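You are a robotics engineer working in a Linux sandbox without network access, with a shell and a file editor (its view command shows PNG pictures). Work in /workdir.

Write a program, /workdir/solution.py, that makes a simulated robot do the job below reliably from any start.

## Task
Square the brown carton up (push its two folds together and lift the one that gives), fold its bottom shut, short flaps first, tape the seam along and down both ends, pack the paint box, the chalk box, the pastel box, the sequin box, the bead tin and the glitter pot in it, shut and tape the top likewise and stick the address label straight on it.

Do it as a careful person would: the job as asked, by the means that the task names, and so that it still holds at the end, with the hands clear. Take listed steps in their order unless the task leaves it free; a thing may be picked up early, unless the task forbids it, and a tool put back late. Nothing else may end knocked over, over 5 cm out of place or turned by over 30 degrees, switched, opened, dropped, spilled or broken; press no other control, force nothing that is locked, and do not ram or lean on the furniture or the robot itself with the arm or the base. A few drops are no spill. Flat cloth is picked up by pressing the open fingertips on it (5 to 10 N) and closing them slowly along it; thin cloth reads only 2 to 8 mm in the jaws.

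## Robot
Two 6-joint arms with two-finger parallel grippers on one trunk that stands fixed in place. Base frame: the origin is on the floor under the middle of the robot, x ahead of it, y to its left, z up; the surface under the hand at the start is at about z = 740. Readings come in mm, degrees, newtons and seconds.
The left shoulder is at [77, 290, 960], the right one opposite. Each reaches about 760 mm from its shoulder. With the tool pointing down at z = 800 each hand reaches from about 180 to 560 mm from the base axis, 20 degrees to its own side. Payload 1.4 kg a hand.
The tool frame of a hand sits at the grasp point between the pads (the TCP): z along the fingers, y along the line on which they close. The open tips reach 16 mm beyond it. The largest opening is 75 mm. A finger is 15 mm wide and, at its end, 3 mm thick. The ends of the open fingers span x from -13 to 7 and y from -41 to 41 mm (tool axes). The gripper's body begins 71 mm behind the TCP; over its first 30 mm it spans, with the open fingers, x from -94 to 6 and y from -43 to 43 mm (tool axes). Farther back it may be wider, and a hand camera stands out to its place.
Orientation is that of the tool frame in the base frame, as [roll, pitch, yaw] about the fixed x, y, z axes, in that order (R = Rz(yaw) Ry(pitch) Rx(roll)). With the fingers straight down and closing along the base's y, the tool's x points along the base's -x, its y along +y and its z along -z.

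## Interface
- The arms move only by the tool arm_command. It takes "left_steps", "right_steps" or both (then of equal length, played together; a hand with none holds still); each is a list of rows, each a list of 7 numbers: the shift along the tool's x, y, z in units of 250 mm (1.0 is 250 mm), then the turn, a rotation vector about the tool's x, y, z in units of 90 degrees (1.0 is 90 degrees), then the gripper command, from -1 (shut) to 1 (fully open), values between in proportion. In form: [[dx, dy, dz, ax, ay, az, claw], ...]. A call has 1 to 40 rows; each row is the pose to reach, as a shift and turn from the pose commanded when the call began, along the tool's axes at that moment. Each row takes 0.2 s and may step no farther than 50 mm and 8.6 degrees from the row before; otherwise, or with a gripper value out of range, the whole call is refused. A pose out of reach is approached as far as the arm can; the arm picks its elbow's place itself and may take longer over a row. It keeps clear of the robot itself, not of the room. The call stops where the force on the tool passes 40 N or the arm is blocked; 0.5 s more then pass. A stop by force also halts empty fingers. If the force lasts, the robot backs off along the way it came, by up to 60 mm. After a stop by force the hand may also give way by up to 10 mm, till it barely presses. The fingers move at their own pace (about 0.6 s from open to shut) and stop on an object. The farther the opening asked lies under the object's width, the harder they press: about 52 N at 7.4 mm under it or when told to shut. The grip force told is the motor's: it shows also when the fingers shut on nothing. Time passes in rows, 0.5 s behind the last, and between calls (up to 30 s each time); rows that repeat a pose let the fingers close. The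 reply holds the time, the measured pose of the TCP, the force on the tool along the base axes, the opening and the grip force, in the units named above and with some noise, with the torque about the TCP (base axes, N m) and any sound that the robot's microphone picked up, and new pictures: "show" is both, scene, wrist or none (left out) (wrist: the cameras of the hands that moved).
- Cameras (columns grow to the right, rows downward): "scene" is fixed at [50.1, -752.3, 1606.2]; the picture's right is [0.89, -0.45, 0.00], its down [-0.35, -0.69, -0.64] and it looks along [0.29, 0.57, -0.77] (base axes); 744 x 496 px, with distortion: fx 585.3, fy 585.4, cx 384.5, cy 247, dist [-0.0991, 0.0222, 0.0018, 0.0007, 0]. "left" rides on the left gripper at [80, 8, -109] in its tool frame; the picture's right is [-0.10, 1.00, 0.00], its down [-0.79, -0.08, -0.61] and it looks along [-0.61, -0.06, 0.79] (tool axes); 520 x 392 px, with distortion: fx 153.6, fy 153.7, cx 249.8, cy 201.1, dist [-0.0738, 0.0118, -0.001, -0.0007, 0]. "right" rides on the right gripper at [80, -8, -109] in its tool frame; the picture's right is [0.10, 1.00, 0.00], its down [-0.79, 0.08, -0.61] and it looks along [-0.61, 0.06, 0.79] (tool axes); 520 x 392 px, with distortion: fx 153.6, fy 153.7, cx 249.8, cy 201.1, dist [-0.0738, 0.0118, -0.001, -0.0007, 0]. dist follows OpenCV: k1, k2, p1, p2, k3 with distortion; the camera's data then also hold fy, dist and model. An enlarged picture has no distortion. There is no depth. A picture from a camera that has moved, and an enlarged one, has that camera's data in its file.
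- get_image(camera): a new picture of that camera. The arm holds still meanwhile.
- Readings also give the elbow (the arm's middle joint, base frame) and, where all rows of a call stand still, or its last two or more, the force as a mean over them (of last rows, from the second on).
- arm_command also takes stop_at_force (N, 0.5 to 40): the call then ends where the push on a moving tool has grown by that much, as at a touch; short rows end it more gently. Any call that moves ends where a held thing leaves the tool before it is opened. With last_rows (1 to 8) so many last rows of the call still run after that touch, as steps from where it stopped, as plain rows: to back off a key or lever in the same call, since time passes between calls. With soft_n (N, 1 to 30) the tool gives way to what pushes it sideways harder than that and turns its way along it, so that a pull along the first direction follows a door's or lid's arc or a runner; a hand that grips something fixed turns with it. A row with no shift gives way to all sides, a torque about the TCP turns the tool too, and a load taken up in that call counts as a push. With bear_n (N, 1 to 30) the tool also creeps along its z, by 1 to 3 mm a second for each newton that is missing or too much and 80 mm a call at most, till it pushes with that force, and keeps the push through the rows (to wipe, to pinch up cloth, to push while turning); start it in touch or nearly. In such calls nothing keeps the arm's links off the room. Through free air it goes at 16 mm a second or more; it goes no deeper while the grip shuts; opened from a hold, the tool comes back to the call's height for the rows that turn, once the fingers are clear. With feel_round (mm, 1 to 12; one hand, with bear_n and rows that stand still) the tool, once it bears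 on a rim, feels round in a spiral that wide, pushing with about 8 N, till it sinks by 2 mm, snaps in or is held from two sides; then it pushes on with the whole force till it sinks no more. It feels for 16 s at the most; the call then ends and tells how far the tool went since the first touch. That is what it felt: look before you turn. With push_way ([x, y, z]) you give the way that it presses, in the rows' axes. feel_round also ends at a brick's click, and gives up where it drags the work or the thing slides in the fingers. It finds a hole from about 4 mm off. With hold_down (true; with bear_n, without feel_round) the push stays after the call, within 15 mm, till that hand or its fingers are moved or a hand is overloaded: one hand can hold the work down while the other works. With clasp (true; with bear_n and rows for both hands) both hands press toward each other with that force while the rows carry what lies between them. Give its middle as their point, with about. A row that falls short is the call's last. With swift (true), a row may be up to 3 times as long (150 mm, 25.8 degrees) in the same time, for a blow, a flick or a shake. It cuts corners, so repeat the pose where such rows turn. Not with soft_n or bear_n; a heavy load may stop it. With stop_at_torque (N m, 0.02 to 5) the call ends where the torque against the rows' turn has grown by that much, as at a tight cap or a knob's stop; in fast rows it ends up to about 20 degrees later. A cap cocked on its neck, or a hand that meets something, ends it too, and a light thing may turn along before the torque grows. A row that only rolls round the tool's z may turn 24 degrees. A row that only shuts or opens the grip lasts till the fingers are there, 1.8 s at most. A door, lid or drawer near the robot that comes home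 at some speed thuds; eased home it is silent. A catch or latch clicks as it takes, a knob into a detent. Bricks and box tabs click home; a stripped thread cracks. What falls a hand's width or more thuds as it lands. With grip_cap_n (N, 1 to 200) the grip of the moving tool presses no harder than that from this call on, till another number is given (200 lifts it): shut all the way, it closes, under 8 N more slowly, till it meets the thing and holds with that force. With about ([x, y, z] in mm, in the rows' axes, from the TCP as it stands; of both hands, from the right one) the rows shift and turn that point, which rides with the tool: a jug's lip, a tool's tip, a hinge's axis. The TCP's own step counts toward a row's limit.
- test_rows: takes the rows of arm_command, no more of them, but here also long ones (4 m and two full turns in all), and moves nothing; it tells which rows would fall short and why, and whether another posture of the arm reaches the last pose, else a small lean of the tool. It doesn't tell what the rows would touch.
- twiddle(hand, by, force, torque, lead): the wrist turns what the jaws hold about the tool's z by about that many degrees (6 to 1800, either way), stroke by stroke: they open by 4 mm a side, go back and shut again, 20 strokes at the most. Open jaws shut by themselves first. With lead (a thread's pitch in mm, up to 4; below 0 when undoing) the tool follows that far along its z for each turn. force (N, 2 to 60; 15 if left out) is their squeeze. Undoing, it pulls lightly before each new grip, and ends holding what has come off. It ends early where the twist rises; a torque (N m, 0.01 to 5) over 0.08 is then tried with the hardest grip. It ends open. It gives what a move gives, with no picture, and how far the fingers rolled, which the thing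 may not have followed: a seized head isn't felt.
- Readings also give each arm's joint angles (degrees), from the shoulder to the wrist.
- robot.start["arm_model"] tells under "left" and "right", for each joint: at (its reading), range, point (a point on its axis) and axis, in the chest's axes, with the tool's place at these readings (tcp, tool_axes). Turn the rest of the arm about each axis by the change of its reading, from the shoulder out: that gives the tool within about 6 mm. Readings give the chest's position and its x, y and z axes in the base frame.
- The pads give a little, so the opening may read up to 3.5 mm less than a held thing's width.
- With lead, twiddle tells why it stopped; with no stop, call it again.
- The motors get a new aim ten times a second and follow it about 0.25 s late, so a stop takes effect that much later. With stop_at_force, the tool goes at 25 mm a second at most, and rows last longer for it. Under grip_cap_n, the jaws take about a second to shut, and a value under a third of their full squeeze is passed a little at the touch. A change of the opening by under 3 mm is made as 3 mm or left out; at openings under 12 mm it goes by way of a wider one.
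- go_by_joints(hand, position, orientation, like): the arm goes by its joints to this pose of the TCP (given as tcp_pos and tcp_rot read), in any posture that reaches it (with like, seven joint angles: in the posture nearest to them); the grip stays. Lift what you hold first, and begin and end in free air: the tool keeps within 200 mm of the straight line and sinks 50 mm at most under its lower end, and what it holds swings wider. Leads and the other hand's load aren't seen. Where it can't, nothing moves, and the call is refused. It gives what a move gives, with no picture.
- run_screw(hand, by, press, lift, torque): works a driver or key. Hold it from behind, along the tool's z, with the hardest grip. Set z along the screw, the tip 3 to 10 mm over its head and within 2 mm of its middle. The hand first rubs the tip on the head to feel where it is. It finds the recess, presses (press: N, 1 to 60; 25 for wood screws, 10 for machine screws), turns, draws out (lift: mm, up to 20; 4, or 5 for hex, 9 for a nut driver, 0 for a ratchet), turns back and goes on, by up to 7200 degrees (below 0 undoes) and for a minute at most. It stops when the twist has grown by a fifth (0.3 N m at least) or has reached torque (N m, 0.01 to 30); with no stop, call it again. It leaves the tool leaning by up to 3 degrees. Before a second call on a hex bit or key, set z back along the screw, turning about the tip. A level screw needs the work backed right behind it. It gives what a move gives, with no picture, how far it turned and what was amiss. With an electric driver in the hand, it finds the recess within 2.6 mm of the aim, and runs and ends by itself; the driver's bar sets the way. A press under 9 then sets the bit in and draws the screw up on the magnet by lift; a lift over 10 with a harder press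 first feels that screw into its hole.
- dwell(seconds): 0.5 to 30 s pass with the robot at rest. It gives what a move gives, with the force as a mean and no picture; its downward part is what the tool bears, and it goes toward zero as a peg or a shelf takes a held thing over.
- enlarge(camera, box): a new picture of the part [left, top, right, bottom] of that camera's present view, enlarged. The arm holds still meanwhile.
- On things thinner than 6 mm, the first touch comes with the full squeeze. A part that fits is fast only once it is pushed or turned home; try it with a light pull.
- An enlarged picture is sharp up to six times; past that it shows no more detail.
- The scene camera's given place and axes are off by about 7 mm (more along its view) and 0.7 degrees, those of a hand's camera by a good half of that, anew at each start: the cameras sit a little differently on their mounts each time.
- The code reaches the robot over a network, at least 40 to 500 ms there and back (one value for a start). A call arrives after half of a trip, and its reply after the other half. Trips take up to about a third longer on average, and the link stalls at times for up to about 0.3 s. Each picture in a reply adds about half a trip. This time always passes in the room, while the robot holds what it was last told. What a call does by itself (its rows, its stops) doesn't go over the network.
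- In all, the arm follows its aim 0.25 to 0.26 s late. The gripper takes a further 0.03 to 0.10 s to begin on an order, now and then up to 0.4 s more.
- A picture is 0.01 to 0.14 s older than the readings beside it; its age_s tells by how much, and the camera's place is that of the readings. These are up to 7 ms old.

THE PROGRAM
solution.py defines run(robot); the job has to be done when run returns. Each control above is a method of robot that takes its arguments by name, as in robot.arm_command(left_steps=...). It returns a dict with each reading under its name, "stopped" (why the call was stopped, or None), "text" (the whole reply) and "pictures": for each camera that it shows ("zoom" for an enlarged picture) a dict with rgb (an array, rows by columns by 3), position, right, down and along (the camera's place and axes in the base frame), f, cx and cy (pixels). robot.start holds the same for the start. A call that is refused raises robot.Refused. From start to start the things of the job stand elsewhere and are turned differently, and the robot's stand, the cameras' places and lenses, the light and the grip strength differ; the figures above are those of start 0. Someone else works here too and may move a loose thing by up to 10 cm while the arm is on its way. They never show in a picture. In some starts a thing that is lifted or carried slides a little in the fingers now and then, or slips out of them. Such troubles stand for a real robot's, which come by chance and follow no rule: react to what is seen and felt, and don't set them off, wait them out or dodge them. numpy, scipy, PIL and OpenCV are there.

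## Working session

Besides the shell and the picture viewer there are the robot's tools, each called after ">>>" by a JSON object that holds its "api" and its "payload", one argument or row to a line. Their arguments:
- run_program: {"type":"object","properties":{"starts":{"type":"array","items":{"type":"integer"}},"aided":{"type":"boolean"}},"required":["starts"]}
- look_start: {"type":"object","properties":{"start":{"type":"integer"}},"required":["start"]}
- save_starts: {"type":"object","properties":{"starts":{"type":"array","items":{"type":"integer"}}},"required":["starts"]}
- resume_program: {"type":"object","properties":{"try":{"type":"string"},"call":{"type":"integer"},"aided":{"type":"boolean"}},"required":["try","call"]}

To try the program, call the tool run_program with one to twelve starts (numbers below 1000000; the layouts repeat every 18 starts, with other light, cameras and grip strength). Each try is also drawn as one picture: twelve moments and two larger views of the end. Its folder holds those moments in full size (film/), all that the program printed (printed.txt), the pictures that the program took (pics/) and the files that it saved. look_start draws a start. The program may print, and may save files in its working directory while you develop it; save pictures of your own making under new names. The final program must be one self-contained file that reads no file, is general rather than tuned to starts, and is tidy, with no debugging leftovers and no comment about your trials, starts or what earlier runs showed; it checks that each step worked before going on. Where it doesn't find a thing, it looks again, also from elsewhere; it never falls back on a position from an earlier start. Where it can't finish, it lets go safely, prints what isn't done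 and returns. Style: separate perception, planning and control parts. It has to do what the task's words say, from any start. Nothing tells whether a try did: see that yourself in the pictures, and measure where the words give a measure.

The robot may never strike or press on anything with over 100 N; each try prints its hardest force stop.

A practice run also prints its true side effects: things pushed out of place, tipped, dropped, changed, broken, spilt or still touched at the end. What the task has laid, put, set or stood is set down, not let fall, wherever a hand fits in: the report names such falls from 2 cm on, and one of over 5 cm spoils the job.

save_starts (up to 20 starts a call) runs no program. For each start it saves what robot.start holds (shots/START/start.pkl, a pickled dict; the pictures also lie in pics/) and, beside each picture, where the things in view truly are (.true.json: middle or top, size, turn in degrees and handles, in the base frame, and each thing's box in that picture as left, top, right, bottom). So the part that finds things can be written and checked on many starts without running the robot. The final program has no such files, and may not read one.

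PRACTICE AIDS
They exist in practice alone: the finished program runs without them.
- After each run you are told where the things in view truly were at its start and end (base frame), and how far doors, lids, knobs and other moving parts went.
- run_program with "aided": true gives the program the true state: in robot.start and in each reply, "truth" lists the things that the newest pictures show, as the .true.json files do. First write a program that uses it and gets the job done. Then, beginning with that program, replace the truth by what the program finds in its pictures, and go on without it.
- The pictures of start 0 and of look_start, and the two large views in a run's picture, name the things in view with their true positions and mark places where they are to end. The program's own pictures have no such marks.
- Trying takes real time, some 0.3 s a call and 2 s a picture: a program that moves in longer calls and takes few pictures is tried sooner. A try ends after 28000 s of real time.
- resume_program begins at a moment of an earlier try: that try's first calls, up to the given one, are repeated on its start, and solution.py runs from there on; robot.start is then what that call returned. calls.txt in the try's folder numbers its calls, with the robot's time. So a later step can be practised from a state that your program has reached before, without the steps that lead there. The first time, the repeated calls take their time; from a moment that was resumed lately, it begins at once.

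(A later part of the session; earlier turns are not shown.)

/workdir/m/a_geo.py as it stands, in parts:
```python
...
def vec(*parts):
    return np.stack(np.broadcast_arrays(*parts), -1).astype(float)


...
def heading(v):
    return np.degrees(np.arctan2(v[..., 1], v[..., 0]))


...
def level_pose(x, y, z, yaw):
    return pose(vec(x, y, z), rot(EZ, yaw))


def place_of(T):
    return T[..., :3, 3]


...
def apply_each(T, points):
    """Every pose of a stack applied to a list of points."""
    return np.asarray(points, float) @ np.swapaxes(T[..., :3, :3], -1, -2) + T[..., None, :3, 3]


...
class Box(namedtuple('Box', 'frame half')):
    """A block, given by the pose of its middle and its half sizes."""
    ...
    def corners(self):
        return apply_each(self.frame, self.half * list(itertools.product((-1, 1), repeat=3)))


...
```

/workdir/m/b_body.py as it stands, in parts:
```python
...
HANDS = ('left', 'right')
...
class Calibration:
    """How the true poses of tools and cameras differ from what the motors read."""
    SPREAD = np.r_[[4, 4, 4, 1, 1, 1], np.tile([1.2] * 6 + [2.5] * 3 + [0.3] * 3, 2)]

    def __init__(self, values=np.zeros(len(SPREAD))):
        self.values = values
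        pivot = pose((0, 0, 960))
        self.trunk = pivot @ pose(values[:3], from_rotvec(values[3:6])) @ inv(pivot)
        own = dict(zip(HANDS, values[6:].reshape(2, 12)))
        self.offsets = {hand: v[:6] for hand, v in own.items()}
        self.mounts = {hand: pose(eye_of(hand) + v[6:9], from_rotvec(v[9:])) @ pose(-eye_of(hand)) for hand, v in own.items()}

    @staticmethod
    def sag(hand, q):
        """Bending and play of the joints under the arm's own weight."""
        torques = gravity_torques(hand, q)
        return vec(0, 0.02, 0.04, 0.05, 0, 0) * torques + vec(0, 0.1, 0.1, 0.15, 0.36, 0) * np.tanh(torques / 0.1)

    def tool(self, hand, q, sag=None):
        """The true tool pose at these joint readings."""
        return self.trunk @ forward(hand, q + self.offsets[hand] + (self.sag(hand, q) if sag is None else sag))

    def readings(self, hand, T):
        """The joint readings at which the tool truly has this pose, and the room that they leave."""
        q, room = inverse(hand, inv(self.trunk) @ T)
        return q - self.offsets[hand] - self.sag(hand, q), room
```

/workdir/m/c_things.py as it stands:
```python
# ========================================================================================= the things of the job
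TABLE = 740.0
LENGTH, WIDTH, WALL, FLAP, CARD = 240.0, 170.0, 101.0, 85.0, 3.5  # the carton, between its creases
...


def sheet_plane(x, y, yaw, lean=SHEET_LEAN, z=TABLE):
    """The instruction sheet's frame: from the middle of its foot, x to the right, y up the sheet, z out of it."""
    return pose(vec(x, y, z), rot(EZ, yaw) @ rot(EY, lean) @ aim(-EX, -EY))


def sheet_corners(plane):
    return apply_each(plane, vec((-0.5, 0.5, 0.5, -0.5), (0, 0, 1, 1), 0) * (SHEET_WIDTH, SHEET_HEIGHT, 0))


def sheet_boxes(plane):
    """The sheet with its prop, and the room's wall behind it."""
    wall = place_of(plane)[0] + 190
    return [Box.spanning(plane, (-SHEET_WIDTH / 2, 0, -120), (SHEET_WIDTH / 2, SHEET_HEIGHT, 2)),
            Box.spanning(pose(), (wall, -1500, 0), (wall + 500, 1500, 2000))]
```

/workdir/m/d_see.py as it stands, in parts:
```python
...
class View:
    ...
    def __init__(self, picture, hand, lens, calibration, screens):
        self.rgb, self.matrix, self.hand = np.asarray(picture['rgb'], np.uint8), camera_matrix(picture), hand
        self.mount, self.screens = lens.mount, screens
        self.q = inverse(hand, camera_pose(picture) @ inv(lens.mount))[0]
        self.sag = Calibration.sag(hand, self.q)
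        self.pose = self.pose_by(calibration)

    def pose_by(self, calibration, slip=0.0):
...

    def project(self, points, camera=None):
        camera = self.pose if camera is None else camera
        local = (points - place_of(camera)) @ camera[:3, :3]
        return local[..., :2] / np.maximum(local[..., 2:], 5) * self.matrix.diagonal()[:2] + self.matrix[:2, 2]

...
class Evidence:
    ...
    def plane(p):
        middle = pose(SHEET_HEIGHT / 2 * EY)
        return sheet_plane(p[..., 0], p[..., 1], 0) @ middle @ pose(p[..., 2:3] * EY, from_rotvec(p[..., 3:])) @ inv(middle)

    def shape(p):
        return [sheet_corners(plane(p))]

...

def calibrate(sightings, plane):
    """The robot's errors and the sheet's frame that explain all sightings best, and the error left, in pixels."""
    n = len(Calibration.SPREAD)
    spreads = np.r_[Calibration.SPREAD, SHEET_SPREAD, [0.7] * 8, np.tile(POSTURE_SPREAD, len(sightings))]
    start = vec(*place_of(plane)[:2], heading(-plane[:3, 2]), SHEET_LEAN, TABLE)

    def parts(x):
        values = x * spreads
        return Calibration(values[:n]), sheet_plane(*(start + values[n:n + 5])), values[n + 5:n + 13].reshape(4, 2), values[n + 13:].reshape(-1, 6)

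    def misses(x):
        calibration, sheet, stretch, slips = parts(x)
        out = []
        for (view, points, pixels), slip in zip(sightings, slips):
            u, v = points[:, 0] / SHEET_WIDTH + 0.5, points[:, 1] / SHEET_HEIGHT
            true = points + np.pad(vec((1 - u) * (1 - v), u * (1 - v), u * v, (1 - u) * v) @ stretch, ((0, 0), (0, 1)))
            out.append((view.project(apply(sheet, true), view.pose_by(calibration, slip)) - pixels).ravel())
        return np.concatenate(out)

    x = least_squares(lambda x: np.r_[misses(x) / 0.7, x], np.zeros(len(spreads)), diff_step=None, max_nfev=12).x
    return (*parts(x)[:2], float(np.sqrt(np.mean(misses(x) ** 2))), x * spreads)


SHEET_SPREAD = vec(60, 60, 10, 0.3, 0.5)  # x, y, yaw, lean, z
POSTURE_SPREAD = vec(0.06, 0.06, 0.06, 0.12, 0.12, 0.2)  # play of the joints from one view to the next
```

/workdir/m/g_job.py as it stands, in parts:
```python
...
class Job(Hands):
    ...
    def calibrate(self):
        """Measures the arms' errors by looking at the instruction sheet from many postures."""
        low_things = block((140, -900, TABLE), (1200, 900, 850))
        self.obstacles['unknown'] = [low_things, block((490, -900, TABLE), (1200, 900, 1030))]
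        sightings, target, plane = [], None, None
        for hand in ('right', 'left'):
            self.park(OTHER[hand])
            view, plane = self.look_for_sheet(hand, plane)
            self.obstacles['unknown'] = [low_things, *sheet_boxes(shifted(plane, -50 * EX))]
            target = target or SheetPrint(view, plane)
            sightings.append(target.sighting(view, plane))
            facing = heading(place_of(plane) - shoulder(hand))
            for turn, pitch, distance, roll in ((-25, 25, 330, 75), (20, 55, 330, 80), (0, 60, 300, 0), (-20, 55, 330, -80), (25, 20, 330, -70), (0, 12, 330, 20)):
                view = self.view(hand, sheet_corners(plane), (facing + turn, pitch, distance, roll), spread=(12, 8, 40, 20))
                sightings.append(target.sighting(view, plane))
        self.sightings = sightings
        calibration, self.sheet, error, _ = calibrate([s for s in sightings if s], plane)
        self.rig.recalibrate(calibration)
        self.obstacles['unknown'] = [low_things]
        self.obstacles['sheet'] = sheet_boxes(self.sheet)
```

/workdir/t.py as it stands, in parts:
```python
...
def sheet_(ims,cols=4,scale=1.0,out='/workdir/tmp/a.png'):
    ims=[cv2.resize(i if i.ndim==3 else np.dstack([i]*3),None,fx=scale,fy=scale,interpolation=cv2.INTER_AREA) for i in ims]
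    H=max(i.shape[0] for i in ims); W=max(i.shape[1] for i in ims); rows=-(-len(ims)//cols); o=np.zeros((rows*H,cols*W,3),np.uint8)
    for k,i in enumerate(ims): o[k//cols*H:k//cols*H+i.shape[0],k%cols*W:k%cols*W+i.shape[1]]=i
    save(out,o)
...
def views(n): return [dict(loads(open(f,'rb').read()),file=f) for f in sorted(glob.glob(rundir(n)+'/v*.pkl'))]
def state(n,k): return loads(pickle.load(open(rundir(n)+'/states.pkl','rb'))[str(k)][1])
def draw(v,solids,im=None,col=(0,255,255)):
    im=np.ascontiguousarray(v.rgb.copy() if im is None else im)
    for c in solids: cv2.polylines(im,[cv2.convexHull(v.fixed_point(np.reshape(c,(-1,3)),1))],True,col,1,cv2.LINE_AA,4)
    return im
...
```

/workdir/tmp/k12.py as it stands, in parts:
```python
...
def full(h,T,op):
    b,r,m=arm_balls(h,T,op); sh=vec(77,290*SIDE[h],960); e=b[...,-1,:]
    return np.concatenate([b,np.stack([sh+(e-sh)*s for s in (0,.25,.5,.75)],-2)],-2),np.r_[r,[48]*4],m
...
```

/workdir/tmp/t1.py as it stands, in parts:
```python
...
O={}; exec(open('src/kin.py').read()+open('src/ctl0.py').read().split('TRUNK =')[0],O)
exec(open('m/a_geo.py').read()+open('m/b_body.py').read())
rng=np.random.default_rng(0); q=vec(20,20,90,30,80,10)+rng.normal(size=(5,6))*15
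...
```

```bash
cd /workdir && grep -h -v '^==' runs/048_*/dev.txt | cut -c1-200; grep -h '== end' runs/048_*/dev.txt; cat > tmp/p2.py <<'E'
from t import *
def truth_box(k): return Box(level_pose(*k['centre'],k['yaw']),vec(*k['size'])/2).corners()
ims=[]
for s in (0,4,5,7):
    job=state((48,s),'x')[0]; S=[x for x in job.sightings if x]; t0=time.time()
    cal,sheet,err,x=calibrate(S,job.sheet); n=30
    np.set_printoptions(precision=2); print(s,'err %.2f'%err,'sheet',sheet[:3,3],x[n+2:n+5],'stretch',x[n+5:n+13],'slip rms',np.sqrt((x[n+13:].reshape(-1,6)**2).mean(0)),'%.1fs'%(time.time()-t0))
    V=views((48,s))
    for d in (V[-11],V[-9],V[-6],V[-4],V[-2],V[-1]):
        v=d['view']; ims.append(draw(v,[truth_box(k) for n,k in d['truth'].items() if 'size' in k and 'centre' in k and 'gun' not in n]))
sheet_(ims,6,0.6)
E
./py tmp/p2.py
```

```text
[58, 50, 55, 50, 37, 54, 53, 57, 57, 50, 54, 44, 40, 46]
[-0.  -0.3 -3.3  0.  -0.5 -0.2 -1.6  0.4  0.4  2.7  1.4 -5.3  2.4  4.8  3.8 -0.1  0.2  0.2  1.9  0.   0.1 -2.5 -0.9  1.9  3.   0.2  1.5 -0.2  0.6  0.1]
[59, 50, 51, 42, 41, 53, 54, 58, 58, 48, 50, 50, 43, 51]
[ 0.  -0.  -4.   0.1 -0.6 -0.   0.2  0.4 -0.1  1.8  0.3  0.4 -2.2 -1.   2.2  0.   0.2  0.  -0.3 -0.   0.5  1.  -0.9 -1.5  3.6 -1.5  1.6  0.   0.3 -0.1]
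[54, 50, 52, 40, 42, 52, 49, 53, 48, 46, 34, 39, 37, 45]
[ 0.1 -0.3 -3.8 -0.3 -0.9 -0.2 -4.   0.7  0.5  4.2  0.  -1.1 -1.4  0.6  3.8 -0.4 -0.2  0.   3.5 -0.   0.7 -5.5 -1.   1.2  0.2  1.3  1.2 -0.1 -0.2  0. ]
[58, 52, 55, 48, 45, 58, 53, 57, 57, 47, 35, 49, 42, 49]
[-0.1 -0.  -2.7  0.2 -0.9 -0.   0.5  0.5 -0.1 -1.2  1.2  0.9  0.5  1.8  0.1 -0.3 -0.1 -0.1 -0.2 -0.   0.7 -1.7 -0.4  0.2 -3.  -1.   3.1 -0.3  0.   0. ]
== end call 62 t 128 real 162 views 27
== end call 60 t 128 real 149 views 26
== end call 62 t 128 real 161 views 27
== end call 60 t 120 real 150 views 26
0 err 0.18 sheet [ 541.86 -124.13  740.05] [0.19 0.23 0.05] stretch [ 0.43  0.15 -0.32 -0.47  0.05  0.41 -0.16 -0.01] slip rms [0.03 0.02 0.01 0.03 0.08 0.09] 14.4s
4 err 0.16 sheet [ 634.2  -167.53  740.06] [0.03 0.3  0.06] stretch [ 0.3   0.2  -0.1  -0.34 -0.18  0.2  -0.01  0.04] slip rms [0.05 0.03 0.02 0.03 0.11 0.06] 12.2s
5 err 0.19 sheet [564.62  60.2  740.06] [0.24 0.29 0.06] stretch [ 0.63  0.2  -0.44 -0.72  0.09  0.62 -0.28  0.01] slip rms [0.04 0.02 0.02 0.07 0.09 0.07] 12.7s
7 err 0.14 sheet [706.39 -93.28 740.04] [0.02 0.27 0.04] stretch [-0.03  0.13  0.01 -0.51 -0.18  0.56  0.2  -0.11] slip rms [0.05 0.03 0.02 0.04 0.09 0.1 ] 15.7s
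```

View /workdir/tmp/a.png

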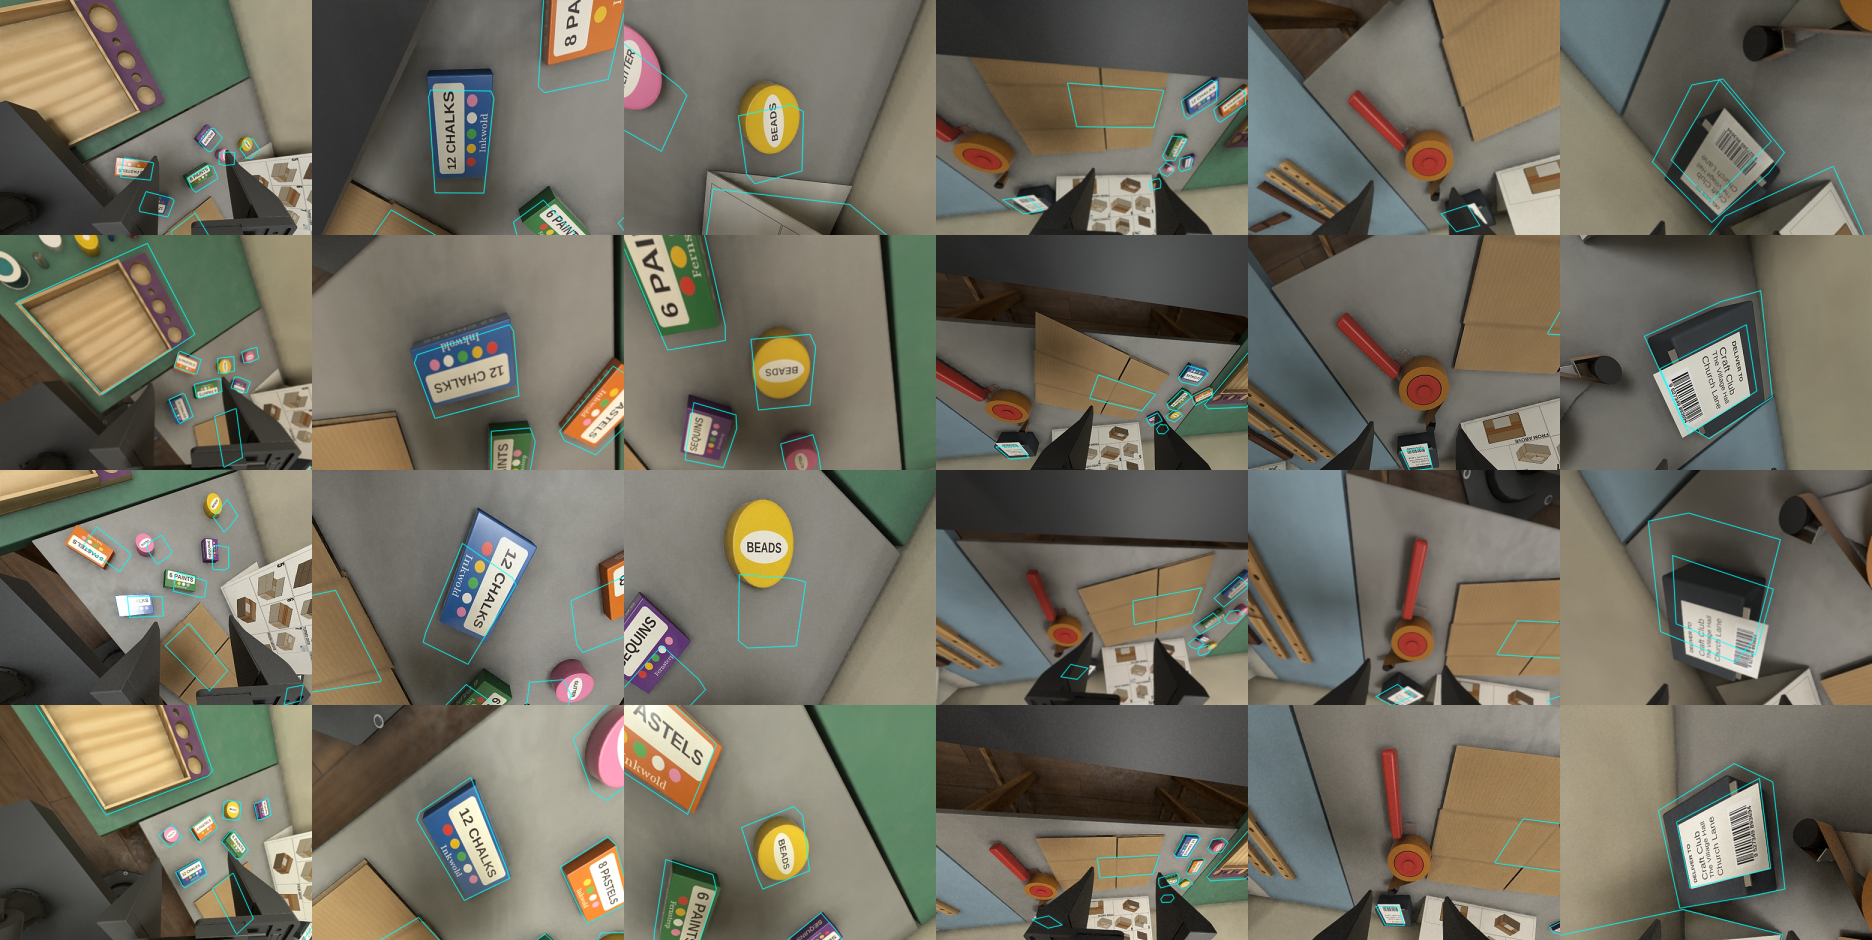

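```bash
cd /workdir && python3 - <<'E'
s=open('m/d_see.py').read()
a=s.index('def calibrate(sightings, plane):')
s=s[:a]+'''def calibrate(sightings, plane):
    """The robot's errors and the sheet's frame that explain all sightings best, and the error left, in pixels."""
    sheet_spread = vec(60, 60, 10, 0.15, 0.5)  # x, y, yaw, lean, z
    print_spread = np.full(8, 0.7)  # how far the print's corners may be off
    play = np.tile(vec(0.06, 0.04, 0.04, 0.08, 0.12, 0.15), len(sightings))  # of the joints, from view to view
    spreads = [Calibration.SPREAD, sheet_spread, print_spread, play]
    start = vec(*place_of(plane)[:2], heading(-plane[:3, 2]), SHEET_LEAN, SHEET_FOOT)
    views = [view for view, _, _ in sightings]
    q, sag, hands = (np.array([getattr(view, name) for view in views]) for name in ('q', 'sag', 'hand'))
    mounts = np.array([view.mount for view in views])

    def parts(x):
        errors, sheet, stretch, slips = np.split(x * np.concatenate(spreads), np.cumsum([len(s) for s in spreads[:-1]]))
        return Calibration(errors), sheet_plane(*(start + sheet)), np.pad(stretch.reshape(4, 2), ((0, 0), (0, 1))), slips.reshape(-1, 6)

    def misses(x):
        calibration, sheet, stretch, slips = parts(x)
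        cameras, out = np.zeros(mounts.shape), []
        for hand in HANDS:
            own = hands == hand
            cameras[own] = calibration.tool(hand, q[own], (sag + slips)[own]) @ calibration.mounts[hand] @ mounts[own]
        for (view, points, pixels), camera in zip(sightings, cameras):
            u, v = points[:, :1] / SHEET_WIDTH + 0.5, points[:, 1:2] / SHEET_HEIGHT
            true = points + np.hstack([(1 - u) * (1 - v), u * (1 - v), u * v, (1 - u) * v]) @ stretch
            out.append(view.project(apply_each(sheet, true), camera) - pixels)
        return np.concatenate(out).ravel()

    x = least_squares(lambda x: np.r_[misses(x) / 0.5, x], np.zeros(sum(map(len, spreads))), method='lm', ftol=1e-4).x
    return (*parts(x)[:2], float(np.sqrt(np.mean(misses(x) ** 2))))


'''
s=s.replace('''        self.pose = self.pose_by(calibration)

    def pose_by(self, calibration, slip=0.0):
        return calibration.tool(self.hand, self.q, self.sag + slip) @ calibration.mounts[self.hand] @ self.mount
''','''        self.pose = calibration.tool(hand, self.q, self.sag) @ calibration.mounts[hand] @ self.mount
''')
open('m/d_see.py','w').write(s)
s=open('m/c_things.py').read()
s=s.replace("SHEET_WIDTH, SHEET_HEIGHT, SHEET_LEAN = 420.0, 297.0, 30.0","SHEET_WIDTH, SHEET_HEIGHT, SHEET_LEAN, SHEET_FOOT = 420.0, 297.0, 30.0, TABLE + 1").replace("lean=SHEET_LEAN, z=TABLE","lean=SHEET_LEAN, z=SHEET_FOOT")
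open('m/c_things.py','w').write(s)
s=open('m/b_body.py').read()
s=s.replace("np.tile([1.2] * 6 + [2.5] * 3 + [0.3] * 3, 2)","np.tile([2.5, 0.7, 0.7, 3, 1.2, 2.5] + [2.5] * 3 + [0.3] * 3, 2)")
open('m/b_body.py','w').write(s)
s=open('m/g_job.py').read()
s=s.replace("error, _ = calibrate","error = calibrate")
open('m/g_job.py','w').write(s)
E
cat > tmp/p3.py <<'E'
from t import *
np.set_printoptions(precision=2)
def uv(px): 
    l=np.log(np.asarray(px,float)+8); return vec(l[...,0]-l[...,1],l[...,2]-l[...,1])
for s in (0,4,5,7):
    job=state((48,s),'x')[0]; S=[x for x in job.sightings if x]; t0=time.time()
    cal,sheet,err=calibrate(S,job.sheet); print(s,'err %.2f'%err,sheet[:3,3],'yaw %.1f'%heading(-sheet[:3,2]),'%.1fs'%(time.time()-t0),cal.values[:6],cal.values[6:12],cal.values[18:24])
    pickle.dump((cal.values,sheet),open(f'tmp/cal48_{s}.pkl','wb'))
    for h in HANDS:
        o=[]
        for v,pts,pix in S:
            if v.hand!=h: continue
            m=np.zeros(v.rgb.shape[:2],np.uint8); cv2.fillConvexPoly(m,cv2.convexHull(pix.astype(np.int32)),1); px=v.rgb[m>0].astype(float); b=px.sum(1); w=np.median(px[b>=np.percentile(b,60)],0)
            o.append('%d:%+.2f%+.2f'%(w[1],*uv(w)))
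        print('  ',h,*o)
E
./py tmp/p3.py
```

```text
0 err 0.18 [ 542.77 -123.45  741.06] yaw -2.7 3.9s [-0.01 -0.01 -4.14 -0.02 -0.64 -0.01] [-1.73  0.44  0.28  2.74  1.41 -5.7 ] [ 1.96 -0.02  0.04 -2.49 -0.87  2.04]
   left 206:+0.02-0.06 208:+0.02-0.06 213:+0.02-0.06 202:+0.02-0.06 206:+0.02-0.06 212:+0.02-0.06 221:+0.02-0.06
   right 208:+0.02-0.07 209:+0.02-0.08 209:+0.02-0.07 206:+0.02-0.07 188:+0.02-0.07 213:+0.02-0.08 207:+0.02-0.08
4 err 0.16 [ 634.83 -167.74  741.09] yaw 2.4 2.7s [-0.   -0.   -5.49  0.11 -0.8  -0.  ] [ 0.2   0.46 -0.23  1.87  0.3   0.43] [-0.32  0.03  0.47  1.07 -0.9  -1.54]
   left 184:+0.05-0.11 204:+0.05-0.10 184:+0.05-0.11 213:+0.05-0.10 190:+0.05-0.11 187:+0.05-0.11 196:+0.05-0.11
   right 189:+0.02-0.07 189:+0.02-0.07 178:+0.02-0.07 181:+0.02-0.07 182:+0.02-0.07 184:+0.02-0.07 194:+0.02-0.07
5 err 0.19 [565.69  61.9  741.08] yaw 6.1 4.6s [-0.   -0.02 -5.08 -0.34 -1.08 -0.01] [-4.23  0.78  0.39  4.35 -0.03 -1.34] [ 3.69  0.09  0.52 -5.59 -0.93  1.31]
   left 207:+0.02-0.06 220:+0.02-0.06 208:+0.02-0.06 184:+0.02-0.06 201:+0.02-0.05 199:+0.02-0.06 222:+0.02-0.06
   right 196:+0.04-0.07 208:+0.04-0.07 193:+0.04-0.06 201:+0.04-0.06 193:+0.04-0.06 204:+0.04-0.06 193:+0.04-0.06
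7 err 0.13 [707.18 -92.33 741.06] yaw -1.7 3.3s [-0.   -0.01 -3.61  0.19 -0.98 -0.01] [ 0.43  0.55 -0.21 -1.24  1.21  0.88] [-0.12  0.07  0.58 -1.76 -0.34  0.23]
   left 227:+0.02-0.10 231:+0.02-0.10 224:+0.02-0.10 239:+0.02-0.10 236:+0.02-0.10 213:+0.02-0.10 223:+0.02-0.10
   right 227:+0.04-0.07 233:+0.04-0.07 207:+0.04-0.07 221:+0.03-0.07 215:+0.03-0.07 201:+0.03-0.08 204:+0.03-0.08
```

```bash
cd /workdir && cat > tmp/p4.py <<'E'
from t import *
np.set_printoptions(precision=2)
def uv(px): 
    l=np.log(np.asarray(px,np.float32)+8); return vec(l[...,0]-l[...,1],l[...,2]-l[...,1])
W={0:{'left':(.02,-.06),'right':(.02,-.07)},4:{'left':(.05,-.11),'right':(.02,-.07)},5:{'left':(.02,-.06),'right':(.04,-.06)},7:{'left':(.02,-.10),'right':(.04,-.07)}}
ims=[]
for s in W:
    H=np.zeros((440,440)); C=np.zeros((440,440,3))
    for d in views((48,s))[14:]:
        v=d['view']; im=cv2.GaussianBlur(v.rgb,(0,0),1); c=(uv(im)-W[s][v.hand]).reshape(-1,2); ij=np.clip(((c+(1.0,1.9))*150).astype(int),0,439); ok=im.max(-1).ravel()>45
        np.add.at(H,(ij[ok,1],ij[ok,0]),1); np.add.at(C,(ij[ok,1],ij[ok,0]),im.reshape(-1,3)[ok])
    col=C/np.maximum(H,1)[...,None]; col=col/np.maximum(col.max(-1,keepdims=True),1)*255
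    im=(col*np.clip(np.log10(H+1)/2.5,0,1)[...,None]**1.5).astype(np.uint8)
    for g in np.arange(-1.5,1.9,0.5):
        x,y=int((g+1)*150),int((g+1.9)*150); cv2.line(im,(x,0),(x,439),(60,60,60)); cv2.line(im,(0,y),(439,y),(60,60,60)); cv2.putText(im,'%.1f'%g,(x,435),0,0.35,(255,255,255)); cv2.putText(im,'%.1f'%g,(2,y),0,0.35,(255,255,255))
    ims.append(im)
sheet_(ims,4,1.0)
E
./py tmp/p4.py
```

```text
(no output)
```

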